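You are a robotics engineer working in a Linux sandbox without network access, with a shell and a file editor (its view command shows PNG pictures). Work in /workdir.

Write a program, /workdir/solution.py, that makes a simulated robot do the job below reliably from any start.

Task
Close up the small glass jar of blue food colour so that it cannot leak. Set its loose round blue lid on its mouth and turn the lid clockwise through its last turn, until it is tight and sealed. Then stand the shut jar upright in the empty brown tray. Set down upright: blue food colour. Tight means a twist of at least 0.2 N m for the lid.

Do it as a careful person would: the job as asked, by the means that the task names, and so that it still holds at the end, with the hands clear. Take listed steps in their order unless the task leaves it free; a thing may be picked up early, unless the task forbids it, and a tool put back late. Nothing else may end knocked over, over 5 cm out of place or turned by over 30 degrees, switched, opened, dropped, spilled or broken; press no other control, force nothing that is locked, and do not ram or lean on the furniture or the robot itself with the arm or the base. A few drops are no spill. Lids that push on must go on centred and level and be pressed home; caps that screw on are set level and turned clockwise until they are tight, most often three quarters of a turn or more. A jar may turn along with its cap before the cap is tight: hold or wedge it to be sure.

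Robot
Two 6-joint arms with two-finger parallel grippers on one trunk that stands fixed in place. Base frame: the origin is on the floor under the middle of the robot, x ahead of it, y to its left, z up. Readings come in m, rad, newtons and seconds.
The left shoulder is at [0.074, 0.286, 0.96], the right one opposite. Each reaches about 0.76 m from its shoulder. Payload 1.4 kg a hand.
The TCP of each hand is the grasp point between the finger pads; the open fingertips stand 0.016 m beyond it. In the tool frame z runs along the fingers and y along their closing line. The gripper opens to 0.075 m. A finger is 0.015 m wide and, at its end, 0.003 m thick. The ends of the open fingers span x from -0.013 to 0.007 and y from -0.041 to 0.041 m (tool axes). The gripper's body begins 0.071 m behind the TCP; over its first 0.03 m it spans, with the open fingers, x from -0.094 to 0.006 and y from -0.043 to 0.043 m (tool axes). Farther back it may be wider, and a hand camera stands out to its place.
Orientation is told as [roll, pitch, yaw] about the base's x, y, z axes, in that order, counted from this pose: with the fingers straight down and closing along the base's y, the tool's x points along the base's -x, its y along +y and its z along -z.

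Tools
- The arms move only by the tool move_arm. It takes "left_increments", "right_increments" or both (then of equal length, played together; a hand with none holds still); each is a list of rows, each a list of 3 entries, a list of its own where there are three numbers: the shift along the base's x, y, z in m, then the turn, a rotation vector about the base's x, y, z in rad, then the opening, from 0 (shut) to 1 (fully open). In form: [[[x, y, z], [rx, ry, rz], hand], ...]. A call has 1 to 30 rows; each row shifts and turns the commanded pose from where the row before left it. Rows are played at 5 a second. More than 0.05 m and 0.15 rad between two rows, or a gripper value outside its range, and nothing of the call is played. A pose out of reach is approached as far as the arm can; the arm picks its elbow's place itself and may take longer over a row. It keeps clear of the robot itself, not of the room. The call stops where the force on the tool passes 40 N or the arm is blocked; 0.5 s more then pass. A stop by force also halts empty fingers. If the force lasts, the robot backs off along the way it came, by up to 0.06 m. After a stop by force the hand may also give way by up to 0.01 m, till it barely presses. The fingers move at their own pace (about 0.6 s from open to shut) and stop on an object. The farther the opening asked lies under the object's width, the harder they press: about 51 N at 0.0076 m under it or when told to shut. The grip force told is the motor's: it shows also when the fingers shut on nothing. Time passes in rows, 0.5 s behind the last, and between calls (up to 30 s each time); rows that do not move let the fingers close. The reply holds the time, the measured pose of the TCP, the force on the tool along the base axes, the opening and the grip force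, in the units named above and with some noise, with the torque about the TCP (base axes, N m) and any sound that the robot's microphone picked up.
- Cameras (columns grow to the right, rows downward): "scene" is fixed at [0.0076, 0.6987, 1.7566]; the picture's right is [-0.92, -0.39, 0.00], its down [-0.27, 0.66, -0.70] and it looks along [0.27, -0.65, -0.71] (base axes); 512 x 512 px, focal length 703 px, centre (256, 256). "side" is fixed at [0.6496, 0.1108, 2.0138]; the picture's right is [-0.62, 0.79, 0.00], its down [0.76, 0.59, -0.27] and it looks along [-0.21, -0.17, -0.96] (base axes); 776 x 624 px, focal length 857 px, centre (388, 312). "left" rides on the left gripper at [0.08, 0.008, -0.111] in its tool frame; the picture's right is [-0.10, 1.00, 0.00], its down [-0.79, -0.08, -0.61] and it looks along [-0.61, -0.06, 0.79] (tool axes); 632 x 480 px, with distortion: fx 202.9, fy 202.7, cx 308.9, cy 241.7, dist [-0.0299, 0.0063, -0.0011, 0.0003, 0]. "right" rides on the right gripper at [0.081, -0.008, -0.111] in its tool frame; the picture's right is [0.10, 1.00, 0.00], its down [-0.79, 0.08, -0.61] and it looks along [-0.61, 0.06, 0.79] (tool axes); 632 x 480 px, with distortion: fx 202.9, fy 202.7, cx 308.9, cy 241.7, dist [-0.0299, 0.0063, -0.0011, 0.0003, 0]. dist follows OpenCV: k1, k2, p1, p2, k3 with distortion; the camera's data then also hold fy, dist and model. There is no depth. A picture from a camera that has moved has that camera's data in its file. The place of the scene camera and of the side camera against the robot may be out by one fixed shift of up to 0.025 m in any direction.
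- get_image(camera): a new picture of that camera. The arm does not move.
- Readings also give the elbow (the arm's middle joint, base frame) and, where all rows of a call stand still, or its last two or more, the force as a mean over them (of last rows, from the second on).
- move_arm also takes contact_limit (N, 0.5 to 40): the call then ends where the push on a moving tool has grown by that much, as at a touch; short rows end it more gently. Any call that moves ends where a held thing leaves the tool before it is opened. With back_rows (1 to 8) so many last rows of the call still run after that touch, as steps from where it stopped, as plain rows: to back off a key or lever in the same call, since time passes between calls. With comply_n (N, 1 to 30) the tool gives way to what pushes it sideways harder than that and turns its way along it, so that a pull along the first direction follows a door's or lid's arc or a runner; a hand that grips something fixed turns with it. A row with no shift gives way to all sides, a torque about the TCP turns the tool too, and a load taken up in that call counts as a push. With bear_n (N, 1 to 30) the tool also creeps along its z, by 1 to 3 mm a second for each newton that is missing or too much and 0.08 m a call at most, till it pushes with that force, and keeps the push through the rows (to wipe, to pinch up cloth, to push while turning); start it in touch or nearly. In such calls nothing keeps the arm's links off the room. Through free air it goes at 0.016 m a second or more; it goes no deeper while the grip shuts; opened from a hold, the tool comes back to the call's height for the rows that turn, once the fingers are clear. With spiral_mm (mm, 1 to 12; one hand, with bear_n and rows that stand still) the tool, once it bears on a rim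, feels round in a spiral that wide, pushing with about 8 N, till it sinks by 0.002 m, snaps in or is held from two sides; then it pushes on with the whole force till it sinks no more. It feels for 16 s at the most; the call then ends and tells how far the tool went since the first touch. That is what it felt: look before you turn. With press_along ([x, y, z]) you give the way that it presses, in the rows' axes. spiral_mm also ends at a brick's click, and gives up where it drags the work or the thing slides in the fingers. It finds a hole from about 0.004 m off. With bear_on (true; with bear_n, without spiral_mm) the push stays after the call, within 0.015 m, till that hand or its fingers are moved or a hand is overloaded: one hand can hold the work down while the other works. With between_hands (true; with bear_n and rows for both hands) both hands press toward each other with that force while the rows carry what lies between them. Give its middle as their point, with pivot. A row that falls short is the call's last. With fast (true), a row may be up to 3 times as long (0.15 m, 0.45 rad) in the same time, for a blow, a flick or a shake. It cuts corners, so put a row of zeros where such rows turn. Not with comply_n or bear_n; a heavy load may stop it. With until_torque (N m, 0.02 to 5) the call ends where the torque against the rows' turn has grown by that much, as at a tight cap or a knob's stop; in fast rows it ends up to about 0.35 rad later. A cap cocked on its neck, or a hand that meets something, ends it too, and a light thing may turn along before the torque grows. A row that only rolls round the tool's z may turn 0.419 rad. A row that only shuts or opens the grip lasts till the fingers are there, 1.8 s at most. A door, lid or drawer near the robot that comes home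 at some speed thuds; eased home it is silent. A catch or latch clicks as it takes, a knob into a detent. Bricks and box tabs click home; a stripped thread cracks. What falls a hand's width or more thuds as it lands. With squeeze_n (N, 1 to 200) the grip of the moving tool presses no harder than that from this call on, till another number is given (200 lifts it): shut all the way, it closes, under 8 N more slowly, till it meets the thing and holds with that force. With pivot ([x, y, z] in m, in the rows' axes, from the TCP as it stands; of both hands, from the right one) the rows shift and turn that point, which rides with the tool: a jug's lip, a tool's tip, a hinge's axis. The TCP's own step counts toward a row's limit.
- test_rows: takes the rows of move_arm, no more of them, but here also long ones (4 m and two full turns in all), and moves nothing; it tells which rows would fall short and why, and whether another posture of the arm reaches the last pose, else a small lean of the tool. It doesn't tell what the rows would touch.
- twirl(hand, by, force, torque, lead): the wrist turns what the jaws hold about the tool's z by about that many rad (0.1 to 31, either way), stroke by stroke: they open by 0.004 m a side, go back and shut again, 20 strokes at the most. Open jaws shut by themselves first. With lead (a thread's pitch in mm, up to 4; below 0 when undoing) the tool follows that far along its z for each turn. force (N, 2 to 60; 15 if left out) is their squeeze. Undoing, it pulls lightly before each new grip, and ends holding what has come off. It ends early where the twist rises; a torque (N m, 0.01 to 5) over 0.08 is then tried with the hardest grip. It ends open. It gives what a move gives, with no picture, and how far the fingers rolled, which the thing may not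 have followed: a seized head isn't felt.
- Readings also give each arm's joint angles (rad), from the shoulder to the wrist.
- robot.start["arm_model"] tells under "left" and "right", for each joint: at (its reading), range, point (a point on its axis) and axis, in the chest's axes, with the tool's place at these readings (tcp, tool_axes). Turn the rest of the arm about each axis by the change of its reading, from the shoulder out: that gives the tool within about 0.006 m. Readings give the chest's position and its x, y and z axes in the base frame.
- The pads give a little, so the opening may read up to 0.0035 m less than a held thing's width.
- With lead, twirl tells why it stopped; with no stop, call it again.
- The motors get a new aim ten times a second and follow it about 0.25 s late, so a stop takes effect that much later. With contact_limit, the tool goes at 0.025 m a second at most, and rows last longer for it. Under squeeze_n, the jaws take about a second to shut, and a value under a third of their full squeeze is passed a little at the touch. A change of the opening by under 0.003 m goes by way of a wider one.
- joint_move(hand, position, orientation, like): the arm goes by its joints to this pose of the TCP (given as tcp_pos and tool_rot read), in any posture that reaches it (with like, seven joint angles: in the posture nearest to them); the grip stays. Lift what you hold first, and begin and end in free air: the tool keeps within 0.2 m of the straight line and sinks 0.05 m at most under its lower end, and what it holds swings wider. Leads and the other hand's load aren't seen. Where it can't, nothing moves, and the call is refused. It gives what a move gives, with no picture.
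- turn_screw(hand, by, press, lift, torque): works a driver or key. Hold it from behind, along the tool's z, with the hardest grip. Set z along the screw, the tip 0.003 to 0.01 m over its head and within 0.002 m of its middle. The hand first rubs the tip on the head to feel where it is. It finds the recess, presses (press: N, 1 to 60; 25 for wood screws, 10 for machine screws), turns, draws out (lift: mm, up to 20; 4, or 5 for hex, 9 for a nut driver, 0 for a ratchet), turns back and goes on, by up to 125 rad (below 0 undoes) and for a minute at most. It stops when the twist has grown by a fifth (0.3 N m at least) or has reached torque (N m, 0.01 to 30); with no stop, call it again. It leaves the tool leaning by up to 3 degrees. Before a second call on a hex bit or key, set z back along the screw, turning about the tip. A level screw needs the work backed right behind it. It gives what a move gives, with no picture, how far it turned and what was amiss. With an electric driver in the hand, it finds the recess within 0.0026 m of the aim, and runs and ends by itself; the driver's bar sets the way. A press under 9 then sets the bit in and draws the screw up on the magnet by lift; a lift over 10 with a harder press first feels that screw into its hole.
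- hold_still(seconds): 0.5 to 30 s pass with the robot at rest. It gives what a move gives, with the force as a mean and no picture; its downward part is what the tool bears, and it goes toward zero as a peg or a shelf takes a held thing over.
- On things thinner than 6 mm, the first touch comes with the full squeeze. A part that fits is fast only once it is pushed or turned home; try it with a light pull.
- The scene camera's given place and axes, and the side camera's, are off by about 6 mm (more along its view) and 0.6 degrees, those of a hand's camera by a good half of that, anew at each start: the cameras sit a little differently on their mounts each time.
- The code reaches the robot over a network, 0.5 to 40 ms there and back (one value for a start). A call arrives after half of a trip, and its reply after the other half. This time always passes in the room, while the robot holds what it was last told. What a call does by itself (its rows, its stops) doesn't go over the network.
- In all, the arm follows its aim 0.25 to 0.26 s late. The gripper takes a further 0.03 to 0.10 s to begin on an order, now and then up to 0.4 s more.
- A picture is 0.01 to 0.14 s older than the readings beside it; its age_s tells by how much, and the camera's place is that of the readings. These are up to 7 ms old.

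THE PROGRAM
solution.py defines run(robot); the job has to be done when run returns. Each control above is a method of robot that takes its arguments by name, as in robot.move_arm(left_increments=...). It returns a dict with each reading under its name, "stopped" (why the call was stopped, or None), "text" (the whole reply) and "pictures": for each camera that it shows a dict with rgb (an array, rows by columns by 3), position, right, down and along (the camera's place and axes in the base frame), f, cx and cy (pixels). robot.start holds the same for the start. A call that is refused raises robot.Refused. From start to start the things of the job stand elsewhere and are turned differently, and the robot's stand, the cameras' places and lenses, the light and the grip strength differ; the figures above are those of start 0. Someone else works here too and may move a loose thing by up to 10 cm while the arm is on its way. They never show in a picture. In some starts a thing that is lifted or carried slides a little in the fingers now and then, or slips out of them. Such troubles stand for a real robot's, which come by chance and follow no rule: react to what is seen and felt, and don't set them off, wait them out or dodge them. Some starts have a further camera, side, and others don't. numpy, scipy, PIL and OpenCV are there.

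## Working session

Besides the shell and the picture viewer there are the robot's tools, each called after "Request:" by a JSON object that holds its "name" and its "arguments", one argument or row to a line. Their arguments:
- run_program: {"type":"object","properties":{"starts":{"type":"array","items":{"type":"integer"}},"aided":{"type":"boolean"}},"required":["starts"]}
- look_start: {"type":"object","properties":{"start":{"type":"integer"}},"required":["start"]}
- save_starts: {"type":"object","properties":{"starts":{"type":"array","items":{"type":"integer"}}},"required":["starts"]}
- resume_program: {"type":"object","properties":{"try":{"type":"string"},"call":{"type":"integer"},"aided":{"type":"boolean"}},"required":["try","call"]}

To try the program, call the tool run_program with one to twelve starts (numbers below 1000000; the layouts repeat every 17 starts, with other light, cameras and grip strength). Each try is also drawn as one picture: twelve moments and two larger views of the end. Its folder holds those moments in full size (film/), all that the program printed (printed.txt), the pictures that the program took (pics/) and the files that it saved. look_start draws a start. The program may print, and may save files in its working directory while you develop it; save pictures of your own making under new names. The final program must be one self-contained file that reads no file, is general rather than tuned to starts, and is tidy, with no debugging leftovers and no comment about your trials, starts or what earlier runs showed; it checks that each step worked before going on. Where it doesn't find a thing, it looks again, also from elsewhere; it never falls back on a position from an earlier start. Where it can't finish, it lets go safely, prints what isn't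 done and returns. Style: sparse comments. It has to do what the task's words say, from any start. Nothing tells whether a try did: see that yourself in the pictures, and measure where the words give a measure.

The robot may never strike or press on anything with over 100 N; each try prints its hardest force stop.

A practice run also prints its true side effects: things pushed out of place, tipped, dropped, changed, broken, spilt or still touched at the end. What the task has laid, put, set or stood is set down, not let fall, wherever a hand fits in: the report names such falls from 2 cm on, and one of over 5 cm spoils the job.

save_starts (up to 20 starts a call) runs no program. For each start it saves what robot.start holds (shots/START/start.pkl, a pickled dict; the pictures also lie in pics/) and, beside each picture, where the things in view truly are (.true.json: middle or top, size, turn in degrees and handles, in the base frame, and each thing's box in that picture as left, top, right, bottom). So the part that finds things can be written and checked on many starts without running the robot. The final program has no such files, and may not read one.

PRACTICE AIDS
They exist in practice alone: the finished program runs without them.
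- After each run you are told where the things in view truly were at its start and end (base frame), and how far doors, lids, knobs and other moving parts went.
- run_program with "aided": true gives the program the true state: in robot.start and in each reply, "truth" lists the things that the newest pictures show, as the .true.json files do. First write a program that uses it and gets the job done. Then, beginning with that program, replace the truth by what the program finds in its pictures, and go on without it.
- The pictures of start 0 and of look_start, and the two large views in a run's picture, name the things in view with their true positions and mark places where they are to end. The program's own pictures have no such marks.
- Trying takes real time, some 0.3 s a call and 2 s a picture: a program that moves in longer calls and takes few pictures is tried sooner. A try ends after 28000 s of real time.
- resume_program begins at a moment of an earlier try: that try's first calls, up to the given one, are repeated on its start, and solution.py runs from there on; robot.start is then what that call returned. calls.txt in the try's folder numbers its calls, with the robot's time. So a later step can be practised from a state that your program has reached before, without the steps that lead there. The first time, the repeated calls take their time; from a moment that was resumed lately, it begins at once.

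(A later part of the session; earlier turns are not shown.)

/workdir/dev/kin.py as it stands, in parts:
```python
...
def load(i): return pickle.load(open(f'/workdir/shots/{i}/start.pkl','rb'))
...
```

Request:
{"name": "run_program", "arguments": {
  "starts": [1001,1002,1003,1004,1005,1006,1007,1008,1009,1010,1011,1012],
  "aided": true
}}

```text
start 1001: the program ran to its end; ended at 16 s after 15 calls; force stops 0; side effects: none; picture: runs/011_start1001/film.png
truly, at the start (base frame, m): blue food colour jar middle [0.712, 0.031, 0.81], turned 155.0 degrees; rack tray top [0.431, 0.147, 0.763], turned 131.0 degrees; spare tray middle [0.431, 0.147, 0.768], turned 131.0 degrees; leaf jelly middle [0.465, 0.485, 0.773]; leaf jelly middle [0.43, 0.501, 0.773]; hair tie crimp middle [0.653, 0.166, 0.762], turned -45.0 degrees; leaf jelly middle [0.5, 0.479, 0.773]; tall cup middle [0.634, 0.364, 0.783], turned 156.0 degrees; leaf jelly middle [0.533, 0.464, 0.773]; lid middle [0.622, -0.07, 0.769], turned -45.0 degrees; hair tie middle [0.67, 0.182, 0.762]; leaf jelly middle [0.567, 0.455, 0.773]; dessert fork middle [0.298, 0.536, 0.767], turned -43.0 degrees; leaf jelly middle [0.475, 0.527, 0.773]; fork tray middle [0.298, 0.553, 0.768], turned -44.0 degrees; leaf jelly middle [0.51, 0.522, 0.773]
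truly, at the end (base frame, m): blue food colour jar middle [0.712, 0.031, 0.81], turned 155.0 degrees; rack tray top [0.431, 0.147, 0.763], turned 131.0 degrees; lid middle [0.622, -0.07, 0.769], turned -45.0 degrees; spare tray middle [0.431, 0.147, 0.768], turned 131.0 degrees; leaf jelly middle [0.43, 0.501, 0.773]; leaf jelly middle [0.465, 0.485, 0.773]; dessert fork middle [0.298, 0.536, 0.767], turned -43.0 degrees; hair tie crimp middle [0.653, 0.166, 0.762], turned -45.0 degrees; leaf jelly middle [0.5, 0.479, 0.773]; fork tray middle [0.298, 0.553, 0.768], turned -44.0 degrees; hair tie crimp middle [0.719, 0.128, 0.762], turned -45.0 degrees; hair tie middle [0.67, 0.182, 0.762]; leaf jelly middle [0.533, 0.464, 0.773]; leaf jelly middle [0.475, 0.527, 0.773]; dessert fork middle [0.297, 0.569, 0.767], turned 137.0 degrees; leaf jelly middle [0.445, 0.549, 0.773]
left [1.4 0.  0.1] [ 0.03  0.08 -0.05  0.39  0.04  0.06] [ 1. -1.  1. -1.  1.  1.] [ 0.02  0.04 -0.03  0.    0.02  0.03]
right [-1.  -0.2  0.5] [ 0.01  0.02  0.08 -0.29 -0.09 -0.08] [-1. -1.  1.  0. -1. -1.] [ 0.    0.01  0.04  0.   -0.05 -0.04]
left [ 2.  -2.3 -1. ] [ 0.12 -0.37  0.27  0.37 -0.11  0.1 ] [-1.  1. -1. -1. -1. -1.] [ 0.08 -0.15  0.11  0.19 -0.04  0.08]
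left [ 2.8 -0.5  0.9] [-0.02 -0.52  1.02 -0.09  0.23 -0.01] [-1.  1. -1. -1.  1.  1.] [ 0.06 -0.41  0.62  0.14  0.08  0.08]
left [-2.5 -0.5 -0.3] [ 0.09  0.34 -0.43 -0.14  0.05  0.07] [ 1. -1.  1.  1. -1.  1.] [ 0.11 -0.23  0.4   0.07  0.1   0.11]
right [ 0.5  1.  -1. ] [-0.12 -0.35  0.27 -0.1   0.01  0.09] [ 1.  1. -1. -1.  1.  1.] [-0.06 -0.17  0.18 -0.05 -0.04  0.  ]
right [-0.3 -0.2  0.7] [ 0.08  0.53 -0.86  0.59  0.24 -0.03] [ 1.  1. -1. -1. -1. -1.] [-0.02  0.1  -0.25  0.24  0.08 -0.01]

start 1002: the program ran to its end; ended at 16 s after 15 calls; force stops 0; side effects: none; picture: runs/011_start1002/film.png
truly, at the start (base frame, m): blue food colour jar middle [0.464, -0.175, 0.81], turned -22.0 degrees; rack tray top [0.289, 0.168, 0.763], turned -132.0 degrees; spare tray middle [0.289, 0.168, 0.768], turned -132.0 degrees; lid middle [0.622, -0.212, 0.769], turned -45.0 degrees; leaf jelly middle [0.43, 0.36, 0.773]; leaf jelly middle [0.465, 0.344, 0.773]; dessert fork middle [0.298, 0.395, 0.767], turned -43.0 degrees; hair tie crimp middle [0.653, 0.024, 0.762], turned -45.0 degrees; leaf jelly middle [0.5, 0.337, 0.773]; fork tray middle [0.298, 0.411, 0.768], turned -44.0 degrees; leaf jelly middle [0.533, 0.322, 0.773]; hair tie middle [0.67, 0.041, 0.762]; tall cup middle [0.634, 0.223, 0.783], turned 156.0 degrees
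truly, at the end (base frame, m): blue food colour jar middle [0.464, -0.175, 0.81], turned -22.0 degrees; rack tray top [0.289, 0.168, 0.763], turned -132.0 degrees; dessert fork middle [0.298, 0.395, 0.767], turned -43.0 degrees; hair tie crimp middle [0.653, 0.024, 0.762], turned -45.0 degrees; fork tray middle [0.298, 0.411, 0.768], turned -44.0 degrees; leaf jelly middle [0.43, 0.36, 0.773]; dessert fork middle [0.297, 0.428, 0.767], turned 137.0 degrees; hair tie middle [0.67, 0.041, 0.762]; leaf jelly middle [0.465, 0.344, 0.773]; leaf jelly middle [0.445, 0.407, 0.773]; lid middle [0.622, -0.212, 0.769], turned -45.0 degrees; leaf jelly middle [0.475, 0.386, 0.773]; hair tie crimp middle [0.719, -0.013, 0.762], turned -45.0 degrees; leaf jelly middle [0.5, 0.337, 0.773]; spare tray middle [0.289, 0.168, 0.768], turned -132.0 degrees; hair tie middle [0.735, 0.003, 0.762]
left [ 0.2 -0.1  0.4] [ 0.    0.16 -0.06  0.13 -0.03  0.01] [ 1. -1.  1. -1.  1.  1.] [ 0.    0.08 -0.03  0.06 -0.02  0.01]
right [-1.3  0.   1.4] [-0.07  0.4  -0.09 -0.12 -0.2  -0.3 ] [-1. -1. -1.  1. -1. -1.] [-0.03  0.2  -0.05  0.   -0.1  -0.15]
left [ 0.3 -2.  -0.9] [ 0.24 -0.25  0.16  0.1   0.07  0.21] [-1.  1. -1. -1. -1. -1.] [ 0.12 -0.05  0.05  0.11  0.02  0.11]
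left [ 1.6 -0.2  1. ] [ 0.01 -0.22  0.54 -0.02  0.26  0.14] [-1.  1. -1. -1.  1.  1.] [ 0.13 -0.16  0.32  0.1   0.15  0.18]
left [-2.2 -0.4  0.2] [-0.07  0.14 -0.1  -0.42 -0.23 -0.17] [ 1. -1.  1.  1. -1.  1.] [ 0.09 -0.09  0.27 -0.11  0.03  0.1 ]
right [ 0.8  1.4 -1.2] [-0.16 -0.45  0.36 -0.09 -0.    0.05] [ 1.  1. -1. -1.  1.  1.] [-0.11 -0.02  0.13 -0.05 -0.1  -0.12]
right [-0.4 -0.4 -1.6] [ 0.05  0.84 -1.94  1.4   0.12  0.03] [ 1.  1. -1. -1. -1. -1.] [-0.09  0.4  -0.44  0.53 -0.04 -0.11]

start 1003: the program ran to its end; ended at 16 s after 15 calls; force stops 0; side effects: none; picture: runs/011_start1003/film.png
truly, at the start (base frame, m): blue food colour jar middle [0.51, -0.165, 0.81], turned -102.0 degrees; rack tray top [0.273, 0.127, 0.763], turned -153.0 degrees; spare tray middle [0.273, 0.127, 0.768], turned -153.0 degrees; lid middle [0.587, -0.177, 0.769], turned -45.0 degrees; leaf jelly middle [0.429, 0.379, 0.773]; hair tie middle [0.634, 0.076, 0.762]; leaf jelly middle [0.394, 0.395, 0.773]; leaf jelly middle [0.465, 0.373, 0.773]; tall cup middle [0.598, 0.258, 0.783], turned 156.0 degrees; leaf jelly middle [0.498, 0.357, 0.773]; dessert fork middle [0.263, 0.43, 0.767], turned -43.0 degrees; leaf jelly middle [0.532, 0.349, 0.773]
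truly, at the end (base frame, m): blue food colour jar middle [0.51, -0.165, 0.81], turned -102.0 degrees; rack tray top [0.273, 0.127, 0.763], turned -153.0 degrees; hair tie crimp middle [0.618, 0.06, 0.762], turned -45.0 degrees; leaf jelly middle [0.394, 0.395, 0.773]; lid middle [0.587, -0.177, 0.769], turned -45.0 degrees; leaf jelly middle [0.429, 0.379, 0.773]; hair tie middle [0.634, 0.076, 0.762]; dessert fork middle [0.263, 0.43, 0.767], turned -43.0 degrees; leaf jelly middle [0.41, 0.443, 0.773]; leaf jelly middle [0.465, 0.373, 0.773]; fork tray middle [0.262, 0.446, 0.768], turned -44.0 degrees; leaf jelly middle [0.44, 0.421, 0.773]; dessert fork middle [0.262, 0.463, 0.767], turned 137.0 degrees; hair tie middle [0.7, 0.038, 0.762]; leaf jelly middle [0.474, 0.416, 0.773]; leaf jelly middle [0.498, 0.357, 0.773]
left [ 1.5 -0.4  0.3] [0.1  0.06 0.02 0.37 0.07 0.36] [ 1. -1.  1. -1.  1.  1.] [0.05 0.03 0.01 0.19 0.04 0.18]
right [0.7 0.7 0.4] [-0.15  0.09  0.    0.18 -0.03 -0.17] [-1. -1.  1. -1. -1. -1.] [-0.08  0.05  0.    0.09 -0.02 -0.08]
left [-1.8 -0.7 -2.1] [ 0.1  -0.17 -0.17 -0.21 -0.21  0.06] [-1.  1. -1. -1. -1. -1.] [ 0.1  -0.06 -0.07  0.08 -0.07  0.21]
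left [0.6 0.1 0.4] [ 0.09  0.2  -0.33  0.36  0.41 -0.04] [-1.  1. -1. -1.  1.  1.] [ 0.15  0.04 -0.24  0.26  0.13  0.19]
left [ 0.  -0.8  2. ] [ 0.15 -0.15  0.61 -0.6  -0.03  0.01] [ 1. -1.  1.  1. -1.  1.] [ 0.22 -0.03  0.07 -0.04  0.12  0.19]
right [-1.  -0.3 -2.9] [-0.07  0.05 -0.69  0.36 -0.1   0.15] [ 1.  1. -1. -1.  1.  1.] [-0.11  0.07 -0.34  0.27 -0.06 -0.01]
right [ 0.7 -0.3  1.1] [ 0.05 -0.12  0.43 -0.23 -0.02  0.11] [ 1.  1. -1. -1. -1. -1.] [-0.09  0.01 -0.13  0.15 -0.08  0.04]

start 1004: the program ran to its end; ended at 17 s after 15 calls; force stops 0; side effects: none; picture: runs/011_start1004/film.png
truly, at the start (base frame, m): blue food colour jar middle [0.465, 0.071, 0.81], turned -33.0 degrees; rack tray top [0.336, 0.244, 0.763], turned -136.0 degrees; spare tray middle [0.336, 0.244, 0.768], turned -136.0 degrees; lid middle [0.622, -0.071, 0.769], turned -45.0 degrees; leaf jelly middle [0.43, 0.501, 0.773]; leaf jelly middle [0.465, 0.485, 0.773]; dessert fork middle [0.298, 0.536, 0.767], turned -43.0 degrees; leaf jelly middle [0.5, 0.478, 0.773]; fork tray middle [0.298, 0.552, 0.768], turned -44.0 degrees; leaf jelly middle [0.533, 0.463, 0.773]; hair tie crimp middle [0.653, 0.165, 0.762], turned -45.0 degrees
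truly, at the end (base frame, m): blue food colour jar middle [0.465, 0.071, 0.81], turned -33.0 degrees; rack tray top [0.336, 0.244, 0.763], turned -136.0 degrees; lid middle [0.622, -0.071, 0.769], turned -45.0 degrees; spare tray middle [0.336, 0.244, 0.768], turned -136.0 degrees; leaf jelly middle [0.43, 0.501, 0.773]; leaf jelly middle [0.465, 0.485, 0.773]; dessert fork middle [0.298, 0.536, 0.767], turned -43.0 degrees; hair tie crimp middle [0.653, 0.165, 0.762], turned -45.0 degrees; fork tray middle [0.298, 0.552, 0.768], turned -44.0 degrees; leaf jelly middle [0.5, 0.478, 0.773]; hair tie crimp middle [0.719, 0.128, 0.762], turned -45.0 degrees; hair tie middle [0.67, 0.182, 0.762]; leaf jelly middle [0.533, 0.463, 0.773]; leaf jelly middle [0.475, 0.527, 0.773]; dessert fork middle [0.297, 0.569, 0.767], turned 137.0 degrees; leaf jelly middle [0.445, 0.549, 0.773]
left [ 0.5 -1.1  1.6] [ 0.23  0.12  0.25 -0.08  0.05  0.35] [ 1. -1.  1. -1.  1.  1.] [ 0.11  0.06  0.12 -0.04  0.03  0.18]
right [ 0.7 -0.6 -0.6] [ 0.04 -0.09 -0.05  0.24 -0.19 -0.3 ] [-1. -1.  1. -1. -1. -1.] [ 0.02 -0.04 -0.03  0.   -0.1  -0.15]
left [-0.3  1.  -2.2] [-0.07  0.38 -1.07  0.79  0.02 -0.25] [-1.  1. -1. -1. -1. -1.] [ 0.08  0.25 -0.41  0.36  0.04  0.05]
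left [2.2 0.7 0.4] [-0.21  0.09 -0.22  0.55 -0.14 -0.11] [-1.  1. -1. -1.  1.  1.] [-0.03  0.3  -0.52  0.63 -0.03 -0.01]
left [-4.6  0.5  1.7] [-0.08  0.35 -0.01 -0.99  0.17  0.09] [ 1. -1.  1.  1. -1.  1.] [-0.07  0.47 -0.52  0.13  0.05  0.04]
right [-1.8  2.1 -0.8] [-0.37  0.5  -0.89  0.61 -0.03 -0.16] [ 1.  1. -1. -1.  1.  1.] [-0.17  0.2  -0.47  0.31 -0.11 -0.23]
right [0.1 0.3 1. ] [ 0.01 -0.09  0.37 -0.22  0.1  -0.07] [ 1.  1. -1. -1. -1. -1.] [-0.16  0.16 -0.29  0.2  -0.06 -0.27]

start 1005: the program ran to its end; ended at 17 s after 15 calls; force stops 0; side effects: none; picture: runs/011_start1005/film.png
truly, at the start (base frame, m): blue food colour jar middle [0.588, -0.049, 0.81], turned -137.0 degrees; rack tray top [0.42, 0.143, 0.763], turned -64.0 degrees; spare tray middle [0.42, 0.143, 0.768], turned -64.0 degrees; lid middle [0.658, -0.106, 0.769], turned -45.0 degrees; hair tie middle [0.705, 0.146, 0.762]; leaf jelly middle [0.5, 0.45, 0.773]; leaf jelly middle [0.465, 0.465, 0.773]
truly, at the end (base frame, m): blue food colour jar middle [0.588, -0.049, 0.81], turned -137.0 degrees; rack tray top [0.42, 0.143, 0.763], turned -64.0 degrees; lid middle [0.658, -0.106, 0.769], turned -45.0 degrees; spare tray middle [0.42, 0.143, 0.768], turned -64.0 degrees; dessert fork middle [0.334, 0.501, 0.767], turned -43.0 degrees; leaf jelly middle [0.465, 0.465, 0.773]; fork tray middle [0.333, 0.517, 0.768], turned -44.0 degrees; hair tie crimp middle [0.689, 0.13, 0.762], turned -45.0 degrees; leaf jelly middle [0.5, 0.45, 0.773]; dessert fork middle [0.333, 0.534, 0.767], turned 137.0 degrees; hair tie middle [0.705, 0.146, 0.762]; hair tie crimp middle [0.755, 0.093, 0.762], turned -45.0 degrees; leaf jelly middle [0.536, 0.443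, 0.773]; leaf jelly middle [0.481, 0.513, 0.773]; leaf jelly middle [0.51, 0.491, 0.773]; leaf jelly middle [0.569, 0.428, 0.773]
left [0.9 1.9 1.7] [-0.35  0.13  0.27 -0.01 -0.02 -0.43] [ 1. -1.  1. -1.  1.  1.] [-0.17  0.06  0.13 -0.01 -0.01 -0.21]
right [0.8 0.9 0.5] [-0.2   0.36 -0.25  0.51 -0.11 -0.53] [-1. -1.  1. -1. -1. -1.] [-0.1   0.18 -0.12  0.   -0.05 -0.26]
left [-0.5 -1.8 -0.5] [ 0.21 -0.14  0.1  -0.03 -0.14 -0.09] [-1.  1. -1. -1. -1. -1.] [-0.07 -0.01  0.18 -0.02 -0.08 -0.26]
left [ 0.6 -1.1 -1.1] [ 0.11 -0.45  0.59 -0.15  0.22  0.32] [-1.  1. -1. -1.  1.  1.] [-0.01 -0.24  0.48 -0.1   0.03 -0.1 ]
left [-1.   1.6  2.2] [-0.27 -0.01  0.5  -0.66  0.12 -0.06] [ 1. -1.  1.  1. -1.  1.] [-0.14 -0.24  0.73 -0.43  0.09 -0.13]
right [ 1.3  0.3 -2.4] [ 0.02 -0.25 -0.2   0.45 -0.    0.  ] [ 1.  1. -1. -1.  1.  1.] [-0.09  0.05 -0.22  0.22 -0.05 -0.26]
right [2.5 2.5 0.3] [-0.12 -0.5   0.8   0.23 -0.07 -0.  ] [ 1.  1. -1. -1. -1. -1.] [-0.15 -0.2   0.17  0.34 -0.09 -0.26]

start 1006: the program ran to its end; ended at 17 s after 15 calls; force stops 0; side effects: none; picture: runs/011_start1006/film.png
truly, at the start (base frame, m): blue food colour jar middle [0.579, -0.084, 0.81], turned 128.0 degrees; rack tray top [0.39, 0.112, 0.763], turned 51.0 degrees; spare tray middle [0.39, 0.112, 0.768], turned 51.0 degrees; lid middle [0.552, -0.141, 0.769], turned -45.0 degrees; hair tie crimp middle [0.583, 0.095, 0.762], turned -45.0 degrees; hair tie middle [0.599, 0.111, 0.762]; tall cup middle [0.563, 0.293, 0.783], turned 156.0 degrees; leaf jelly middle [0.394, 0.414, 0.773]; hair tie crimp middle [0.648, 0.057, 0.762], turned -45.0 degrees; leaf jelly middle [0.359, 0.43, 0.773]; leaf jelly middle [0.43, 0.408, 0.773]; leaf jelly middle [0.463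, 0.393, 0.773]; leaf jelly middle [0.497, 0.384, 0.773]
truly, at the end (base frame, m): blue food colour jar middle [0.579, -0.084, 0.81], turned 128.0 degrees; rack tray top [0.39, 0.112, 0.763], turned 51.0 degrees; lid middle [0.552, -0.141, 0.769], turned -45.0 degrees; hair tie crimp middle [0.583, 0.095, 0.762], turned -45.0 degrees; leaf jelly middle [0.359, 0.43, 0.773]; leaf jelly middle [0.394, 0.414, 0.773]; hair tie crimp middle [0.648, 0.057, 0.762], turned -45.0 degrees; leaf jelly middle [0.43, 0.408, 0.773]; hair tie middle [0.599, 0.111, 0.762]; leaf jelly middle [0.404, 0.456, 0.773]; leaf jelly middle [0.463, 0.393, 0.773]; hair tie middle [0.665, 0.073, 0.762]; leaf jelly middle [0.375, 0.478, 0.773]; spare tray middle [0.39, 0.112, 0.768], turned 51.0 degrees; leaf jelly middle [0.439, 0.451, 0.773]; dessert fork middle [0.228, 0.465, 0.767], turned -43.0 degrees
left [ 1.5 -0.1 -0.1] [ 0.08  0.17 -0.19  0.57  0.11  0.23] [ 1. -1.  1. -1.  1.  1.] [ 0.04  0.08 -0.09  0.    0.05  0.12]
right [-0.4 -0.4  0.8] [ 0.03  0.37 -0.19  0.16 -0.11 -0.1 ] [-1. -1.  1. -1. -1. -1.] [ 0.02  0.18 -0.1   0.08 -0.06 -0.05]
left [ 1.2  0.1 -2.3] [-0.03 -0.3  -0.09  0.27  0.09 -0.11] [-1.  1. -1. -1. -1. -1.] [ 0.02 -0.07 -0.14  0.13  0.1   0.06]
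left [0.7 0.6 2.2] [-0.15  0.39 -0.34  0.34 -0.22 -0.07] [-1.  1. -1. -1.  1.  1.] [-0.05  0.13 -0.31  0.3  -0.01  0.03]
left [-1.5  0.6  4.2] [-0.05  0.09  0.85 -1.13  0.1  -0.24] [ 1. -1.  1.  1. -1.  1.] [-0.08  0.17  0.12 -0.26  0.04 -0.1 ]
right [ 1.1  2.9 -3.2] [-0.41 -0.56  0.05  0.35 -0.23 -0.29] [ 1.  1. -1. -1.  1.  1.] [-0.19 -0.1  -0.07  0.25 -0.17 -0.2 ]
right [-0.7 -0.3  0.9] [-0.02  0.26 -0.26  0.01  0.04  0.26] [ 1.  1. -1. -1. -1. -1.] [-0.2   0.04 -0.2   0.26 -0.15 -0.07]

start 1007: the program ran to its end; ended at 16 s after 15 calls; force stops 0; side effects: none; picture: runs/011_start1007/film.png
truly, at the start (base frame, m): blue food colour jar middle [0.552, -0.165, 0.81], turned -92.0 degrees; rack tray top [0.32, 0.11, 0.763], turned -124.0 degrees; spare tray middle [0.32, 0.11, 0.768], turned -124.0 degrees; lid middle [0.622, -0.212, 0.769], turned -45.0 degrees; dessert fork middle [0.298, 0.395, 0.767], turned -43.0 degrees; leaf jelly middle [0.43, 0.359, 0.773]; leaf jelly middle [0.465, 0.344, 0.773]; fork tray middle [0.298, 0.411, 0.768], turned -44.0 degrees; leaf jelly middle [0.5, 0.337, 0.773]; leaf jelly middle [0.533, 0.322, 0.773]; dessert fork middle [0.297, 0.427, 0.767], turned 137.0 degrees; leaf jelly middle [0.475, 0.385, 0.773]; leaf jelly middle [0.445, 0.407, 0.773]; tall cup middle [0.634, 0.222, 0.783], turned 156.0 degrees; leaf jelly middle [0.568, 0.313, 0.773]; leaf jelly middle [0.51, 0.38, 0.773]
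truly, at the end (base frame, m): blue food colour jar middle [0.552, -0.165, 0.81], turned -92.0 degrees; rack tray top [0.32, 0.11, 0.763], turned -124.0 degrees; dessert fork middle [0.298, 0.395, 0.767], turned -43.0 degrees; fork tray middle [0.298, 0.411, 0.768], turned -44.0 degrees; hair tie crimp middle [0.653, 0.024, 0.762], turned -45.0 degrees; leaf jelly middle [0.43, 0.359, 0.773]; dessert fork middle [0.297, 0.427, 0.767], turned 137.0 degrees; hair tie middle [0.67, 0.04, 0.762]; leaf jelly middle [0.465, 0.344, 0.773]; leaf jelly middle [0.445, 0.407, 0.773]; leaf jelly middle [0.475, 0.385, 0.773]; lid middle [0.622, -0.212, 0.769], turned -45.0 degrees; leaf jelly middle [0.5, 0.337, 0.773]; blossom jelly middle [0.467, 0.452, 0.771]; leaf jelly middle [0.51, 0.38, 0.773]; rose jelly middle [0.336, 0.522, 0.773]
left [ 1.3  2.3 -0.3] [-0.44  0.06 -0.12  0.46  0.01 -0.18] [ 1. -1.  1. -1.  1.  1.] [-0.22  0.03 -0.06  0.    0.   -0.09]
right [ 0.2 -0.2  1.1] [-0.02  0.24  0.01  0.09 -0.11 -0.1 ] [-1. -1.  1. -1. -1. -1.] [-0.01  0.12  0.01  0.04 -0.06 -0.05]
left [ 0.1 -4.2 -1.1] [ 0.54 -0.56  0.57 -0.12  0.12  0.33] [-1.  1. -1. -1. -1. -1.] [ 0.05 -0.25  0.22 -0.06  0.06  0.07]
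left [ 2.5 -1.4  0.5] [-0.02 -0.13  0.13  0.62 -0.08 -0.06] [-1.  1. -1. -1.  1.  1.] [ 0.04 -0.32  0.29  0.25  0.03  0.05]
left [-1.8  0.2 -0.4] [-0.01  0.02 -0.13 -0.29  0.11  0.07] [ 1. -1.  1.  1. -1.  1.] [ 0.04 -0.31  0.22  0.11  0.08  0.08]
right [ 2.3  3.2 -1.6] [-0.28 -0.88  0.85 -0.11  0.13  0.1 ] [ 1.  1. -1. -1.  1.  1.] [-0.15 -0.32  0.43 -0.01  0.01  0.  ]
right [0.6 0.4 1.6] [-0.03  0.16 -0.02  0.2  -0.09 -0.04] [ 1.  1. -1. -1. -1. -1.] [-0.17 -0.24  0.42  0.09 -0.04 -0.02]

start 1008: the program ran to its end; ended at 16 s after 15 calls; force stops 0; side effects: none; picture: runs/011_start1008/film.png
truly, at the start (base frame, m): blue food colour jar middle [0.562, 0.106, 0.81], turned 147.0 degrees; rack tray top [0.345, 0.191, 0.763], turned 53.0 degrees; spare tray middle [0.345, 0.191, 0.768], turned 53.0 degrees; dessert fork middle [0.334, 0.501, 0.767], turned -43.0 degrees; leaf jelly middle [0.465, 0.466, 0.773]; leaf jelly middle [0.5, 0.45, 0.773]; fork tray middle [0.333, 0.517, 0.768], turned -44.0 degrees; leaf jelly middle [0.536, 0.443, 0.773]; dessert fork middle [0.332, 0.534, 0.767], turned 137.0 degrees; lid middle [0.658, -0.106, 0.769], turned -45.0 degrees; leaf jelly middle [0.569, 0.428, 0.773]
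truly, at the end (base frame, m): blue food colour jar middle [0.562, 0.106, 0.81], turned 147.0 degrees; rack tray top [0.345, 0.191, 0.763], turned 53.0 degrees; lid middle [0.658, -0.106, 0.769], turned -45.0 degrees; spare tray middle [0.345, 0.191, 0.768], turned 53.0 degrees; dessert fork middle [0.334, 0.501, 0.767], turned -43.0 degrees; leaf jelly middle [0.465, 0.466, 0.773]; fork tray middle [0.333, 0.517, 0.768], turned -44.0 degrees; leaf jelly middle [0.5, 0.45, 0.773]; dessert fork middle [0.332, 0.534, 0.767], turned 137.0 degrees; hair tie crimp middle [0.689, 0.13, 0.762], turned -45.0 degrees; leaf jelly middle [0.536, 0.443, 0.773]; leaf jelly middle [0.481, 0.514, 0.773]; leaf jelly middle [0.51, 0.492, 0.773]; hair tie middle [0.705, 0.147, 0.762]; hair tie crimp middle [0.754, 0.093, 0.762], turned -45.0 degrees; leaf jelly middle [0.569, 0.428, 0.773]
left [-0.4  0.1  1.5] [-0.07  0.11  0.23 -0.27 -0.03  0.16] [ 1. -1.  1. -1.  1.  1.] [-0.03  0.05  0.12 -0.13 -0.02  0.08]
right [ 1.3 -0.4  0.7] [0.1  0.02 0.16 0.17 0.06 0.02] [-1. -1.  1. -1. -1. -1.] [0.05 0.01 0.08 0.   0.03 0.01]
left [ 0.9  0.3 -0.7] [-0.1  -0.23  0.18 -0.03 -0.19 -0.61] [-1.  1. -1. -1. -1. -1.] [-0.08 -0.06  0.21 -0.15 -0.11 -0.23]
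left [-1.1 -0.6  2.7] [ 0.13  0.21  0.21 -0.28  0.15  0.32] [-1.  1. -1. -1.  1.  1.] [-0.02  0.05  0.31 -0.29 -0.04 -0.07]
left [ 0.5 -0.5 -1.5] [ 0.2  -0.07 -0.28  0.35  0.16  0.08] [ 1. -1.  1.  1. -1.  1.] [ 0.08  0.01  0.17 -0.12  0.04 -0.03]
right [ 0.5  1.9 -1.3] [-0.34 -0.33  0.17  0.07 -0.26 -0.07] [ 1.  1. -1. -1.  1.  1.] [-0.12 -0.16  0.16  0.03 -0.1  -0.02]
right [-0.1 -0.6  2.1] [-0.01  0.39 -0.28  0.13 -0.16  0.09] [ 1.  1. -1. -1. -1. -1.] [-0.12  0.04  0.02  0.1  -0.18  0.02]

start 1009: the program ran to its end; ended at 16 s after 15 calls; force stops 0; side effects: none; picture: runs/011_start1009/film.png
truly, at the start (base frame, m): blue food colour jar middle [0.532, -0.077, 0.81], turned -25.0 degrees; rack tray top [0.288, 0.164, 0.763], turned 35.0 degrees; spare tray middle [0.288, 0.164, 0.768], turned 35.0 degrees; leaf jelly middle [0.465, 0.395, 0.773]; dessert fork middle [0.334, 0.43, 0.767], turned -43.0 degrees; leaf jelly middle [0.5, 0.379, 0.773]; fork tray middle [0.333, 0.446, 0.768], turned -44.0 degrees; leaf jelly middle [0.536, 0.372, 0.773]; lid middle [0.658, -0.177, 0.769], turned -45.0 degrees; leaf jelly middle [0.569, 0.357, 0.773]; dessert fork middle [0.333, 0.463, 0.767], turned 137.0 degrees; leaf jelly middle [0.51, 0.421, 0.773]; leaf jelly middle [0.481, 0.443, 0.773]; leaf jelly middle [0.603, 0.348, 0.773]; tall cup middle [0.669, 0.258, 0.783], turned 156.0 degrees; leaf jelly middle [0.545, 0.415, 0.773]
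truly, at the end (base frame, m): blue food colour jar middle [0.532, -0.077, 0.81], turned -25.0 degrees; rack tray top [0.288, 0.164, 0.763], turned 35.0 degrees; dessert fork middle [0.334, 0.43, 0.767], turned -43.0 degrees; fork tray middle [0.333, 0.446, 0.768], turned -44.0 degrees; dessert fork middle [0.333, 0.463, 0.767], turned 137.0 degrees; leaf jelly middle [0.465, 0.395, 0.773]; hair tie crimp middle [0.689, 0.059, 0.762], turned -45.0 degrees; lid middle [0.658, -0.177, 0.769], turned -45.0 degrees; spare tray middle [0.288, 0.164, 0.768], turned 35.0 degrees; leaf jelly middle [0.5, 0.379, 0.773]; leaf jelly middle [0.481, 0.443, 0.773]; hair tie middle [0.705, 0.076, 0.762]; leaf jelly middle [0.51, 0.421, 0.773]; leaf jelly middle [0.536, 0.372, 0.773]; rose jelly middle [0.371, 0.557, 0.773]; leaf jelly middle [0.545, 0.415, 0.773]
left [ 0.1 -0.3  0.1] [ 0.12  0.14 -0.12  0.14  0.08 -0.05] [ 1. -1.  1. -1.  1.  1.] [ 0.06  0.07 -0.06  0.07  0.04 -0.02]
right [ 1.  -0.7  0.4] [-0.03  0.2  -0.11  0.4  -0.3  -0.18] [-1. -1.  1. -1. -1. -1.] [-0.01  0.1  -0.06  0.2  -0.15 -0.09]
left [ 1.5  0.4 -0.8] [-0.2  -0.3   0.24  0.03 -0.13  0.11] [-1.  1. -1. -1. -1. -1.] [-0.04 -0.08  0.06  0.09 -0.03  0.03]
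left [ 2.4 -0.9  0.8] [-0.05 -0.26  0.48  0.26 -0.12 -0.31] [-1.  1. -1. -1.  1.  1.] [-0.07 -0.21  0.3   0.22 -0.09 -0.12]
left [-4.1 -0.7 -0.5] [ 0.28  0.42 -0.58 -0.39  0.29 -0.06] [ 1. -1.  1.  1. -1.  1.] [ 0.07  0.    0.01  0.02  0.06 -0.15]
right [-0.3  1.6 -2.1] [-0.2  -0.25 -0.11  0.11  0.06 -0.09] [ 1.  1. -1. -1.  1.  1.] [-0.11 -0.03 -0.11  0.26 -0.12 -0.13]
right [-1.9  0.6  0.2] [-0.2   0.2  -0.25 -0.12 -0.18 -0.22] [ 1.  1. -1. -1. -1. -1.] [-0.21  0.08 -0.24  0.2  -0.21 -0.24]

start 1010: the program ran to its end; ended at 16 s after 15 calls; force stops 0; side effects: none; picture: runs/011_start1010/film.png
truly, at the start (base frame, m): blue food colour jar middle [0.631, -0.083, 0.81], turned -102.0 degrees; rack tray top [0.301, 0.135, 0.763], turned -38.0 degrees; spare tray middle [0.301, 0.135, 0.768], turned -38.0 degrees; lid middle [0.552, -0.141, 0.769], turned -45.0 degrees; hair tie middle [0.599, 0.111, 0.762]; tall cup middle [0.563, 0.293, 0.783], turned 156.0 degrees; leaf jelly middle [0.394, 0.414, 0.773]; leaf jelly middle [0.463, 0.393, 0.773]; leaf jelly middle [0.43, 0.408, 0.773]; leaf jelly middle [0.359, 0.43, 0.773]; leaf jelly middle [0.497, 0.384, 0.773]; hair tie middle [0.665, 0.073, 0.762]; cup lid middle [0.582, 0.352, 0.785], turned 156.0 degrees; leaf jelly middle [0.404, 0.456, 0.773]; leaf jelly middle [0.475, 0.433, 0.773]; leaf jelly middle [0.439, 0.451, 0.773]
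truly, at the end (base frame, m): blue food colour jar middle [0.631, -0.083, 0.81], turned -102.0 degrees; rack tray top [0.301, 0.135, 0.763], turned -38.0 degrees; lid middle [0.552, -0.141, 0.769], turned -45.0 degrees; hair tie crimp middle [0.583, 0.095, 0.762], turned -45.0 degrees; hair tie crimp middle [0.648, 0.057, 0.762], turned -45.0 degrees; leaf jelly middle [0.359, 0.43, 0.773]; leaf jelly middle [0.394, 0.414, 0.773]; hair tie middle [0.599, 0.111, 0.762]; leaf jelly middle [0.43, 0.408, 0.773]; hair tie middle [0.665, 0.073, 0.762]; leaf jelly middle [0.404, 0.456, 0.773]; leaf jelly middle [0.463, 0.393, 0.773]; leaf jelly middle [0.375, 0.478, 0.773]; leaf jelly middle [0.439, 0.451, 0.773]; dessert fork middle [0.228, 0.465, 0.767], turned -43.0 degrees; leaf jelly middle [0.497, 0.384, 0.773]
left [ 1.9 -0.9  1.6] [0.27 0.03 0.34 0.14 0.15 0.3 ] [ 1. -1.  1. -1.  1.  1.] [0.14 0.01 0.17 0.07 0.08 0.15]
right [-1.  -1.3  0.2] [ 0.16  0.    0.03 -0.27 -0.13  0.36] [-1. -1.  1.  1. -1. -1.] [ 0.08  0.    0.01  0.   -0.06  0.18]
left [-0.1 -0.5 -1.4] [-0.03 -0.01 -0.3   0.28 -0.31 -0.27] [-1.  1. -1. -1. -1. -1.] [ 0.12  0.01  0.02  0.21 -0.08  0.02]
left [ 0.3  2.7 -0.5] [-0.19  0.29 -0.57  0.13  0.17 -0.21] [-1.  1. -1. -1.  1.  1.] [ 0.02  0.15 -0.26  0.27  0.01 -0.09]
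left [-0.9 -0.5  1.7] [ 0.06  0.04  0.35 -0.51 -0.01  0.16] [ 1. -1.  1.  1. -1.  1.] [ 0.06  0.17 -0.09  0.02  0.   -0.01]
right [-0.2 -0.9 -2.3] [ 0.19  0.16 -0.75  0.56  0.17 -0.  ] [ 1.  1. -1. -1.  1.  1.] [ 0.17  0.08 -0.36  0.28  0.02  0.18]
right [ 1.1  4.2 -3.2] [-0.38 -0.63  0.32  0.51 -0.22 -0.28] [ 1.  1. -1. -1. -1. -1.] [-0.02 -0.23 -0.2   0.53 -0.09  0.04]

start 1011: the program ran to its end; ended at 17 s after 15 calls; force stops 0; side effects: none; picture: runs/011_start1011/film.png
truly, at the start (base frame, m): blue food colour jar middle [0.566, 0.013, 0.81], turned -123.0 degrees; rack tray top [0.368, 0.149, 0.763], turned 31.0 degrees; spare tray middle [0.368, 0.149, 0.768], turned 31.0 degrees; lid middle [0.587, -0.106, 0.769], turned -45.0 degrees; hair tie crimp middle [0.618, 0.13, 0.762], turned -45.0 degrees
truly, at the end (base frame, m): blue food colour jar middle [0.566, 0.013, 0.81], turned -123.0 degrees; rack tray top [0.368, 0.149, 0.763], turned 31.0 degrees; lid middle [0.587, -0.106, 0.769], turned -45.0 degrees; leaf jelly middle [0.394, 0.466, 0.773]; leaf jelly middle [0.429, 0.45, 0.773]; hair tie crimp middle [0.618, 0.13, 0.762], turned -45.0 degrees; leaf jelly middle [0.465, 0.443, 0.773]; dessert fork middle [0.263, 0.501, 0.767], turned -43.0 degrees; hair tie crimp middle [0.684, 0.093, 0.762], turned -45.0 degrees; hair tie middle [0.634, 0.147, 0.762]; spare tray middle [0.368, 0.149, 0.768], turned 31.0 degrees; leaf jelly middle [0.498, 0.428, 0.773]; leaf jelly middle [0.44, 0.492, 0.773]; leaf jelly middle [0.41, 0.513, 0.773]; fork tray middle [0.262, 0.517, 0.768], turned -44.0 degrees; hair tie middle [0.7, 0.109, 0.762]
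left [1.1 2.8 1.3] [-0.6  -0.03  0.34 -0.06 -0.18 -0.69] [ 1. -1.  1. -1.  1.  1.] [-0.3  -0.01  0.17 -0.03 -0.09 -0.35]
right [ 1.3 -0.4  2. ] [ 0.14  0.15  0.33  0.05  0.12 -0.01] [-1. -1.  1. -1. -1. -1.] [ 0.07  0.07  0.16  0.    0.06 -0.01]
left [-0.8  0.  -1. ] [-0.04  0.   -0.21  0.   -0.25 -0.12] [-1.  1. -1. -1. -1. -1.] [-0.32 -0.01  0.07 -0.03 -0.22 -0.41]
left [ 0.5 -2.3  1.5] [ 0.25 -0.61  1.41 -0.61  0.31  0.43] [-1.  1. -1. -1.  1.  1.] [-0.2  -0.32  0.64 -0.33 -0.06 -0.19]
left [-1.6 -2.6  1. ] [ 0.59  0.64 -0.43  0.11  0.19  0.43] [ 1. -1.  1.  1. -1.  1.] [ 0.1   0.    0.42 -0.28  0.03  0.02]
right [-0.9  2.3 -4.5] [-0.4  -0.56 -0.18  0.05 -0.12 -0.16] [ 1.  1. -1. -1.  1.  1.] [-0.13 -0.21  0.07  0.03  0.   -0.08]
right [-3.  -1.3 -2.3] [-0.1   1.07 -2.33  1.04 -0.2  -0.02] [ 1.  1. -1. -1. -1. -1.] [-0.17  0.33 -0.5   0.55 -0.1  -0.09]

start 1012: the program ran to its end; ended at 16 s after 15 calls; force stops 0; side effects: none; picture: runs/011_start1012/film.png
truly, at the start (base frame, m): blue food colour jar middle [0.448, -0.031, 0.81], turned 155.0 degrees; rack tray top [0.2, 0.227, 0.763], turned 40.0 degrees; spare tray middle [0.2, 0.227, 0.768], turned 40.0 degrees; lid middle [0.552, -0.141, 0.769], turned -45.0 degrees; leaf jelly middle [0.394, 0.414, 0.773]; leaf jelly middle [0.359, 0.43, 0.773]; tall cup middle [0.563, 0.293, 0.783], turned 156.0 degrees; leaf jelly middle [0.43, 0.408, 0.773]; leaf jelly middle [0.463, 0.393, 0.773]; hair tie middle [0.599, 0.111, 0.762]; leaf jelly middle [0.497, 0.384, 0.773]; leaf jelly middle [0.404, 0.456, 0.773]; dessert fork middle [0.228, 0.465, 0.767], turned -43.0 degrees; leaf jelly middle [0.439, 0.451, 0.773]; leaf jelly middle [0.475, 0.434, 0.773]; leaf jelly middle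 [0.375, 0.478, 0.773]
truly, at the end (base frame, m): blue food colour jar middle [0.448, -0.031, 0.81], turned 155.0 degrees; rack tray top [0.2, 0.227, 0.763], turned 40.0 degrees; lid middle [0.552, -0.141, 0.769], turned -45.0 degrees; hair tie crimp middle [0.583, 0.095, 0.762], turned -45.0 degrees; leaf jelly middle [0.359, 0.43, 0.773]; leaf jelly middle [0.394, 0.414, 0.773]; hair tie crimp middle [0.648, 0.058, 0.762], turned -45.0 degrees; hair tie middle [0.599, 0.111, 0.762]; leaf jelly middle [0.43, 0.408, 0.773]; hair tie middle [0.665, 0.074, 0.762]; leaf jelly middle [0.404, 0.456, 0.773]; leaf jelly middle [0.463, 0.393, 0.773]; leaf jelly middle [0.375, 0.478, 0.773]; leaf jelly middle [0.439, 0.451, 0.773]; dessert fork middle [0.228, 0.465, 0.767], turned -43.0 degrees; spare tray middle [0.2, 0.227, 0.768], turned 40.0 degrees
left [0.1 0.8 1.5] [-0.18  0.14  0.21 -0.13 -0.04 -0.06] [ 1. -1.  1.  0.  1.  1.] [-0.09  0.07  0.1   0.   -0.02 -0.03]
right [ 0.2 -0.8  1.3] [ 0.21  0.01  0.29 -0.21  0.1   0.1 ] [-1. -1.  1.  0. -1. -1.] [0.11 0.01 0.15 0.   0.05 0.05]
left [-1.  -1.  -4.4] [ 0.13 -0.3  -0.52  0.27 -0.18 -0.18] [-1.  1. -1. -1. -1. -1.] [-0.02 -0.08 -0.16  0.14 -0.11 -0.12]
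left [ 0.1 -1.4  0.8] [ 0.24 -0.28  0.68 -0.3   0.42  0.16] [-1.  1. -1. -1.  1.  1.] [ 0.09 -0.22  0.19 -0.01  0.1  -0.04]
left [-3.6  0.5  1.1] [-0.1   0.9  -0.67 -0.06  0.09  0.02] [ 1. -1.  1.  1. -1.  1.] [ 0.04  0.23 -0.15 -0.04  0.14 -0.03]
right [-0.7  0.3 -0.9] [-0.04  0.03 -0.23  0.07  0.03 -0.21] [ 1.  1. -1. -1.  1.  1.] [ 0.09  0.02  0.03  0.04  0.06 -0.06]
right [1.3 0.  0.4] [ 0.08 -0.16  0.3   0.04  0.05 -0.02] [ 1.  1. -1. -1. -1. -1.] [ 0.13 -0.06  0.18  0.06  0.09 -0.07]
```

```bash
cd /workdir; python3 -c "
import pickle,glob
for f in sorted(glob.glob('runs/01*/log.pkl')):
    d=pickle.load(open(f,'rb')); print(f,{k:(v['rgb'].shape[:2],round(v['f'])) for k,v in d['start']['pictures'].items()})
"
```

```text
runs/010_start17/log.pkl {'scene': ((512, 512), 703), 'right': ((480, 632), 203), 'left': ((480, 632), 203), 'side': ((624, 776), 857)}
runs/011_start1001/log.pkl {'scene': ((512, 512), 703), 'right': ((480, 632), 203), 'left': ((480, 632), 203), 'side': ((624, 776), 824)}
runs/011_start1002/log.pkl {'scene': ((512, 512), 703), 'right': ((480, 632), 203), 'left': ((480, 632), 203), 'side': ((624, 776), 857)}
runs/011_start1003/log.pkl {'scene': ((512, 512), 703), 'right': ((480, 632), 203), 'left': ((480, 632), 203), 'side': ((624, 776), 857)}
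runs/011_start1004/log.pkl {'scene': ((512, 512), 703), 'right': ((480, 632), 203), 'left': ((480, 632), 203), 'side': ((624, 776), 771)}
runs/011_start1005/log.pkl {'scene': ((512, 512), 625), 'right': ((480, 632), 203), 'left': ((480, 632), 203), 'side': ((624, 776), 857)}
runs/011_start1006/log.pkl {'scene': ((512, 512), 703), 'right': ((480, 632), 203), 'left': ((480, 632), 203), 'side': ((624, 776), 857)}
runs/011_start1007/log.pkl {'scene': ((512, 512), 703), 'right': ((480, 632), 203), 'left': ((480, 632), 203), 'side': ((624, 776), 857)}
runs/011_start1008/log.pkl {'scene': ((512, 512), 570), 'right': ((480, 632), 203), 'left': ((480, 632), 203), 'side': ((624, 776), 857)}
runs/011_start1009/log.pkl {'scene': ((512, 512), 703), 'right': ((480, 632), 203), 'left': ((480, 632), 203), 'side': ((624, 776), 857)}
runs/011_start1010/log.pkl {'scene': ((512, 512), 703), 'right': ((480, 632), 203), 'left': ((480, 632), 203), 'side': ((624, 776), 736)}
runs/011_start1011/log.pkl {'scene': ((512, 512), 703), 'right': ((480, 632), 203), 'left': ((480, 632), 203), 'side': ((624, 776), 857)}
runs/011_start1012/log.pkl {'scene': ((512, 512), 703), 'right': ((480, 632), 203), 'left': ((480, 632), 203), 'side': ((624, 776), 857)}
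```

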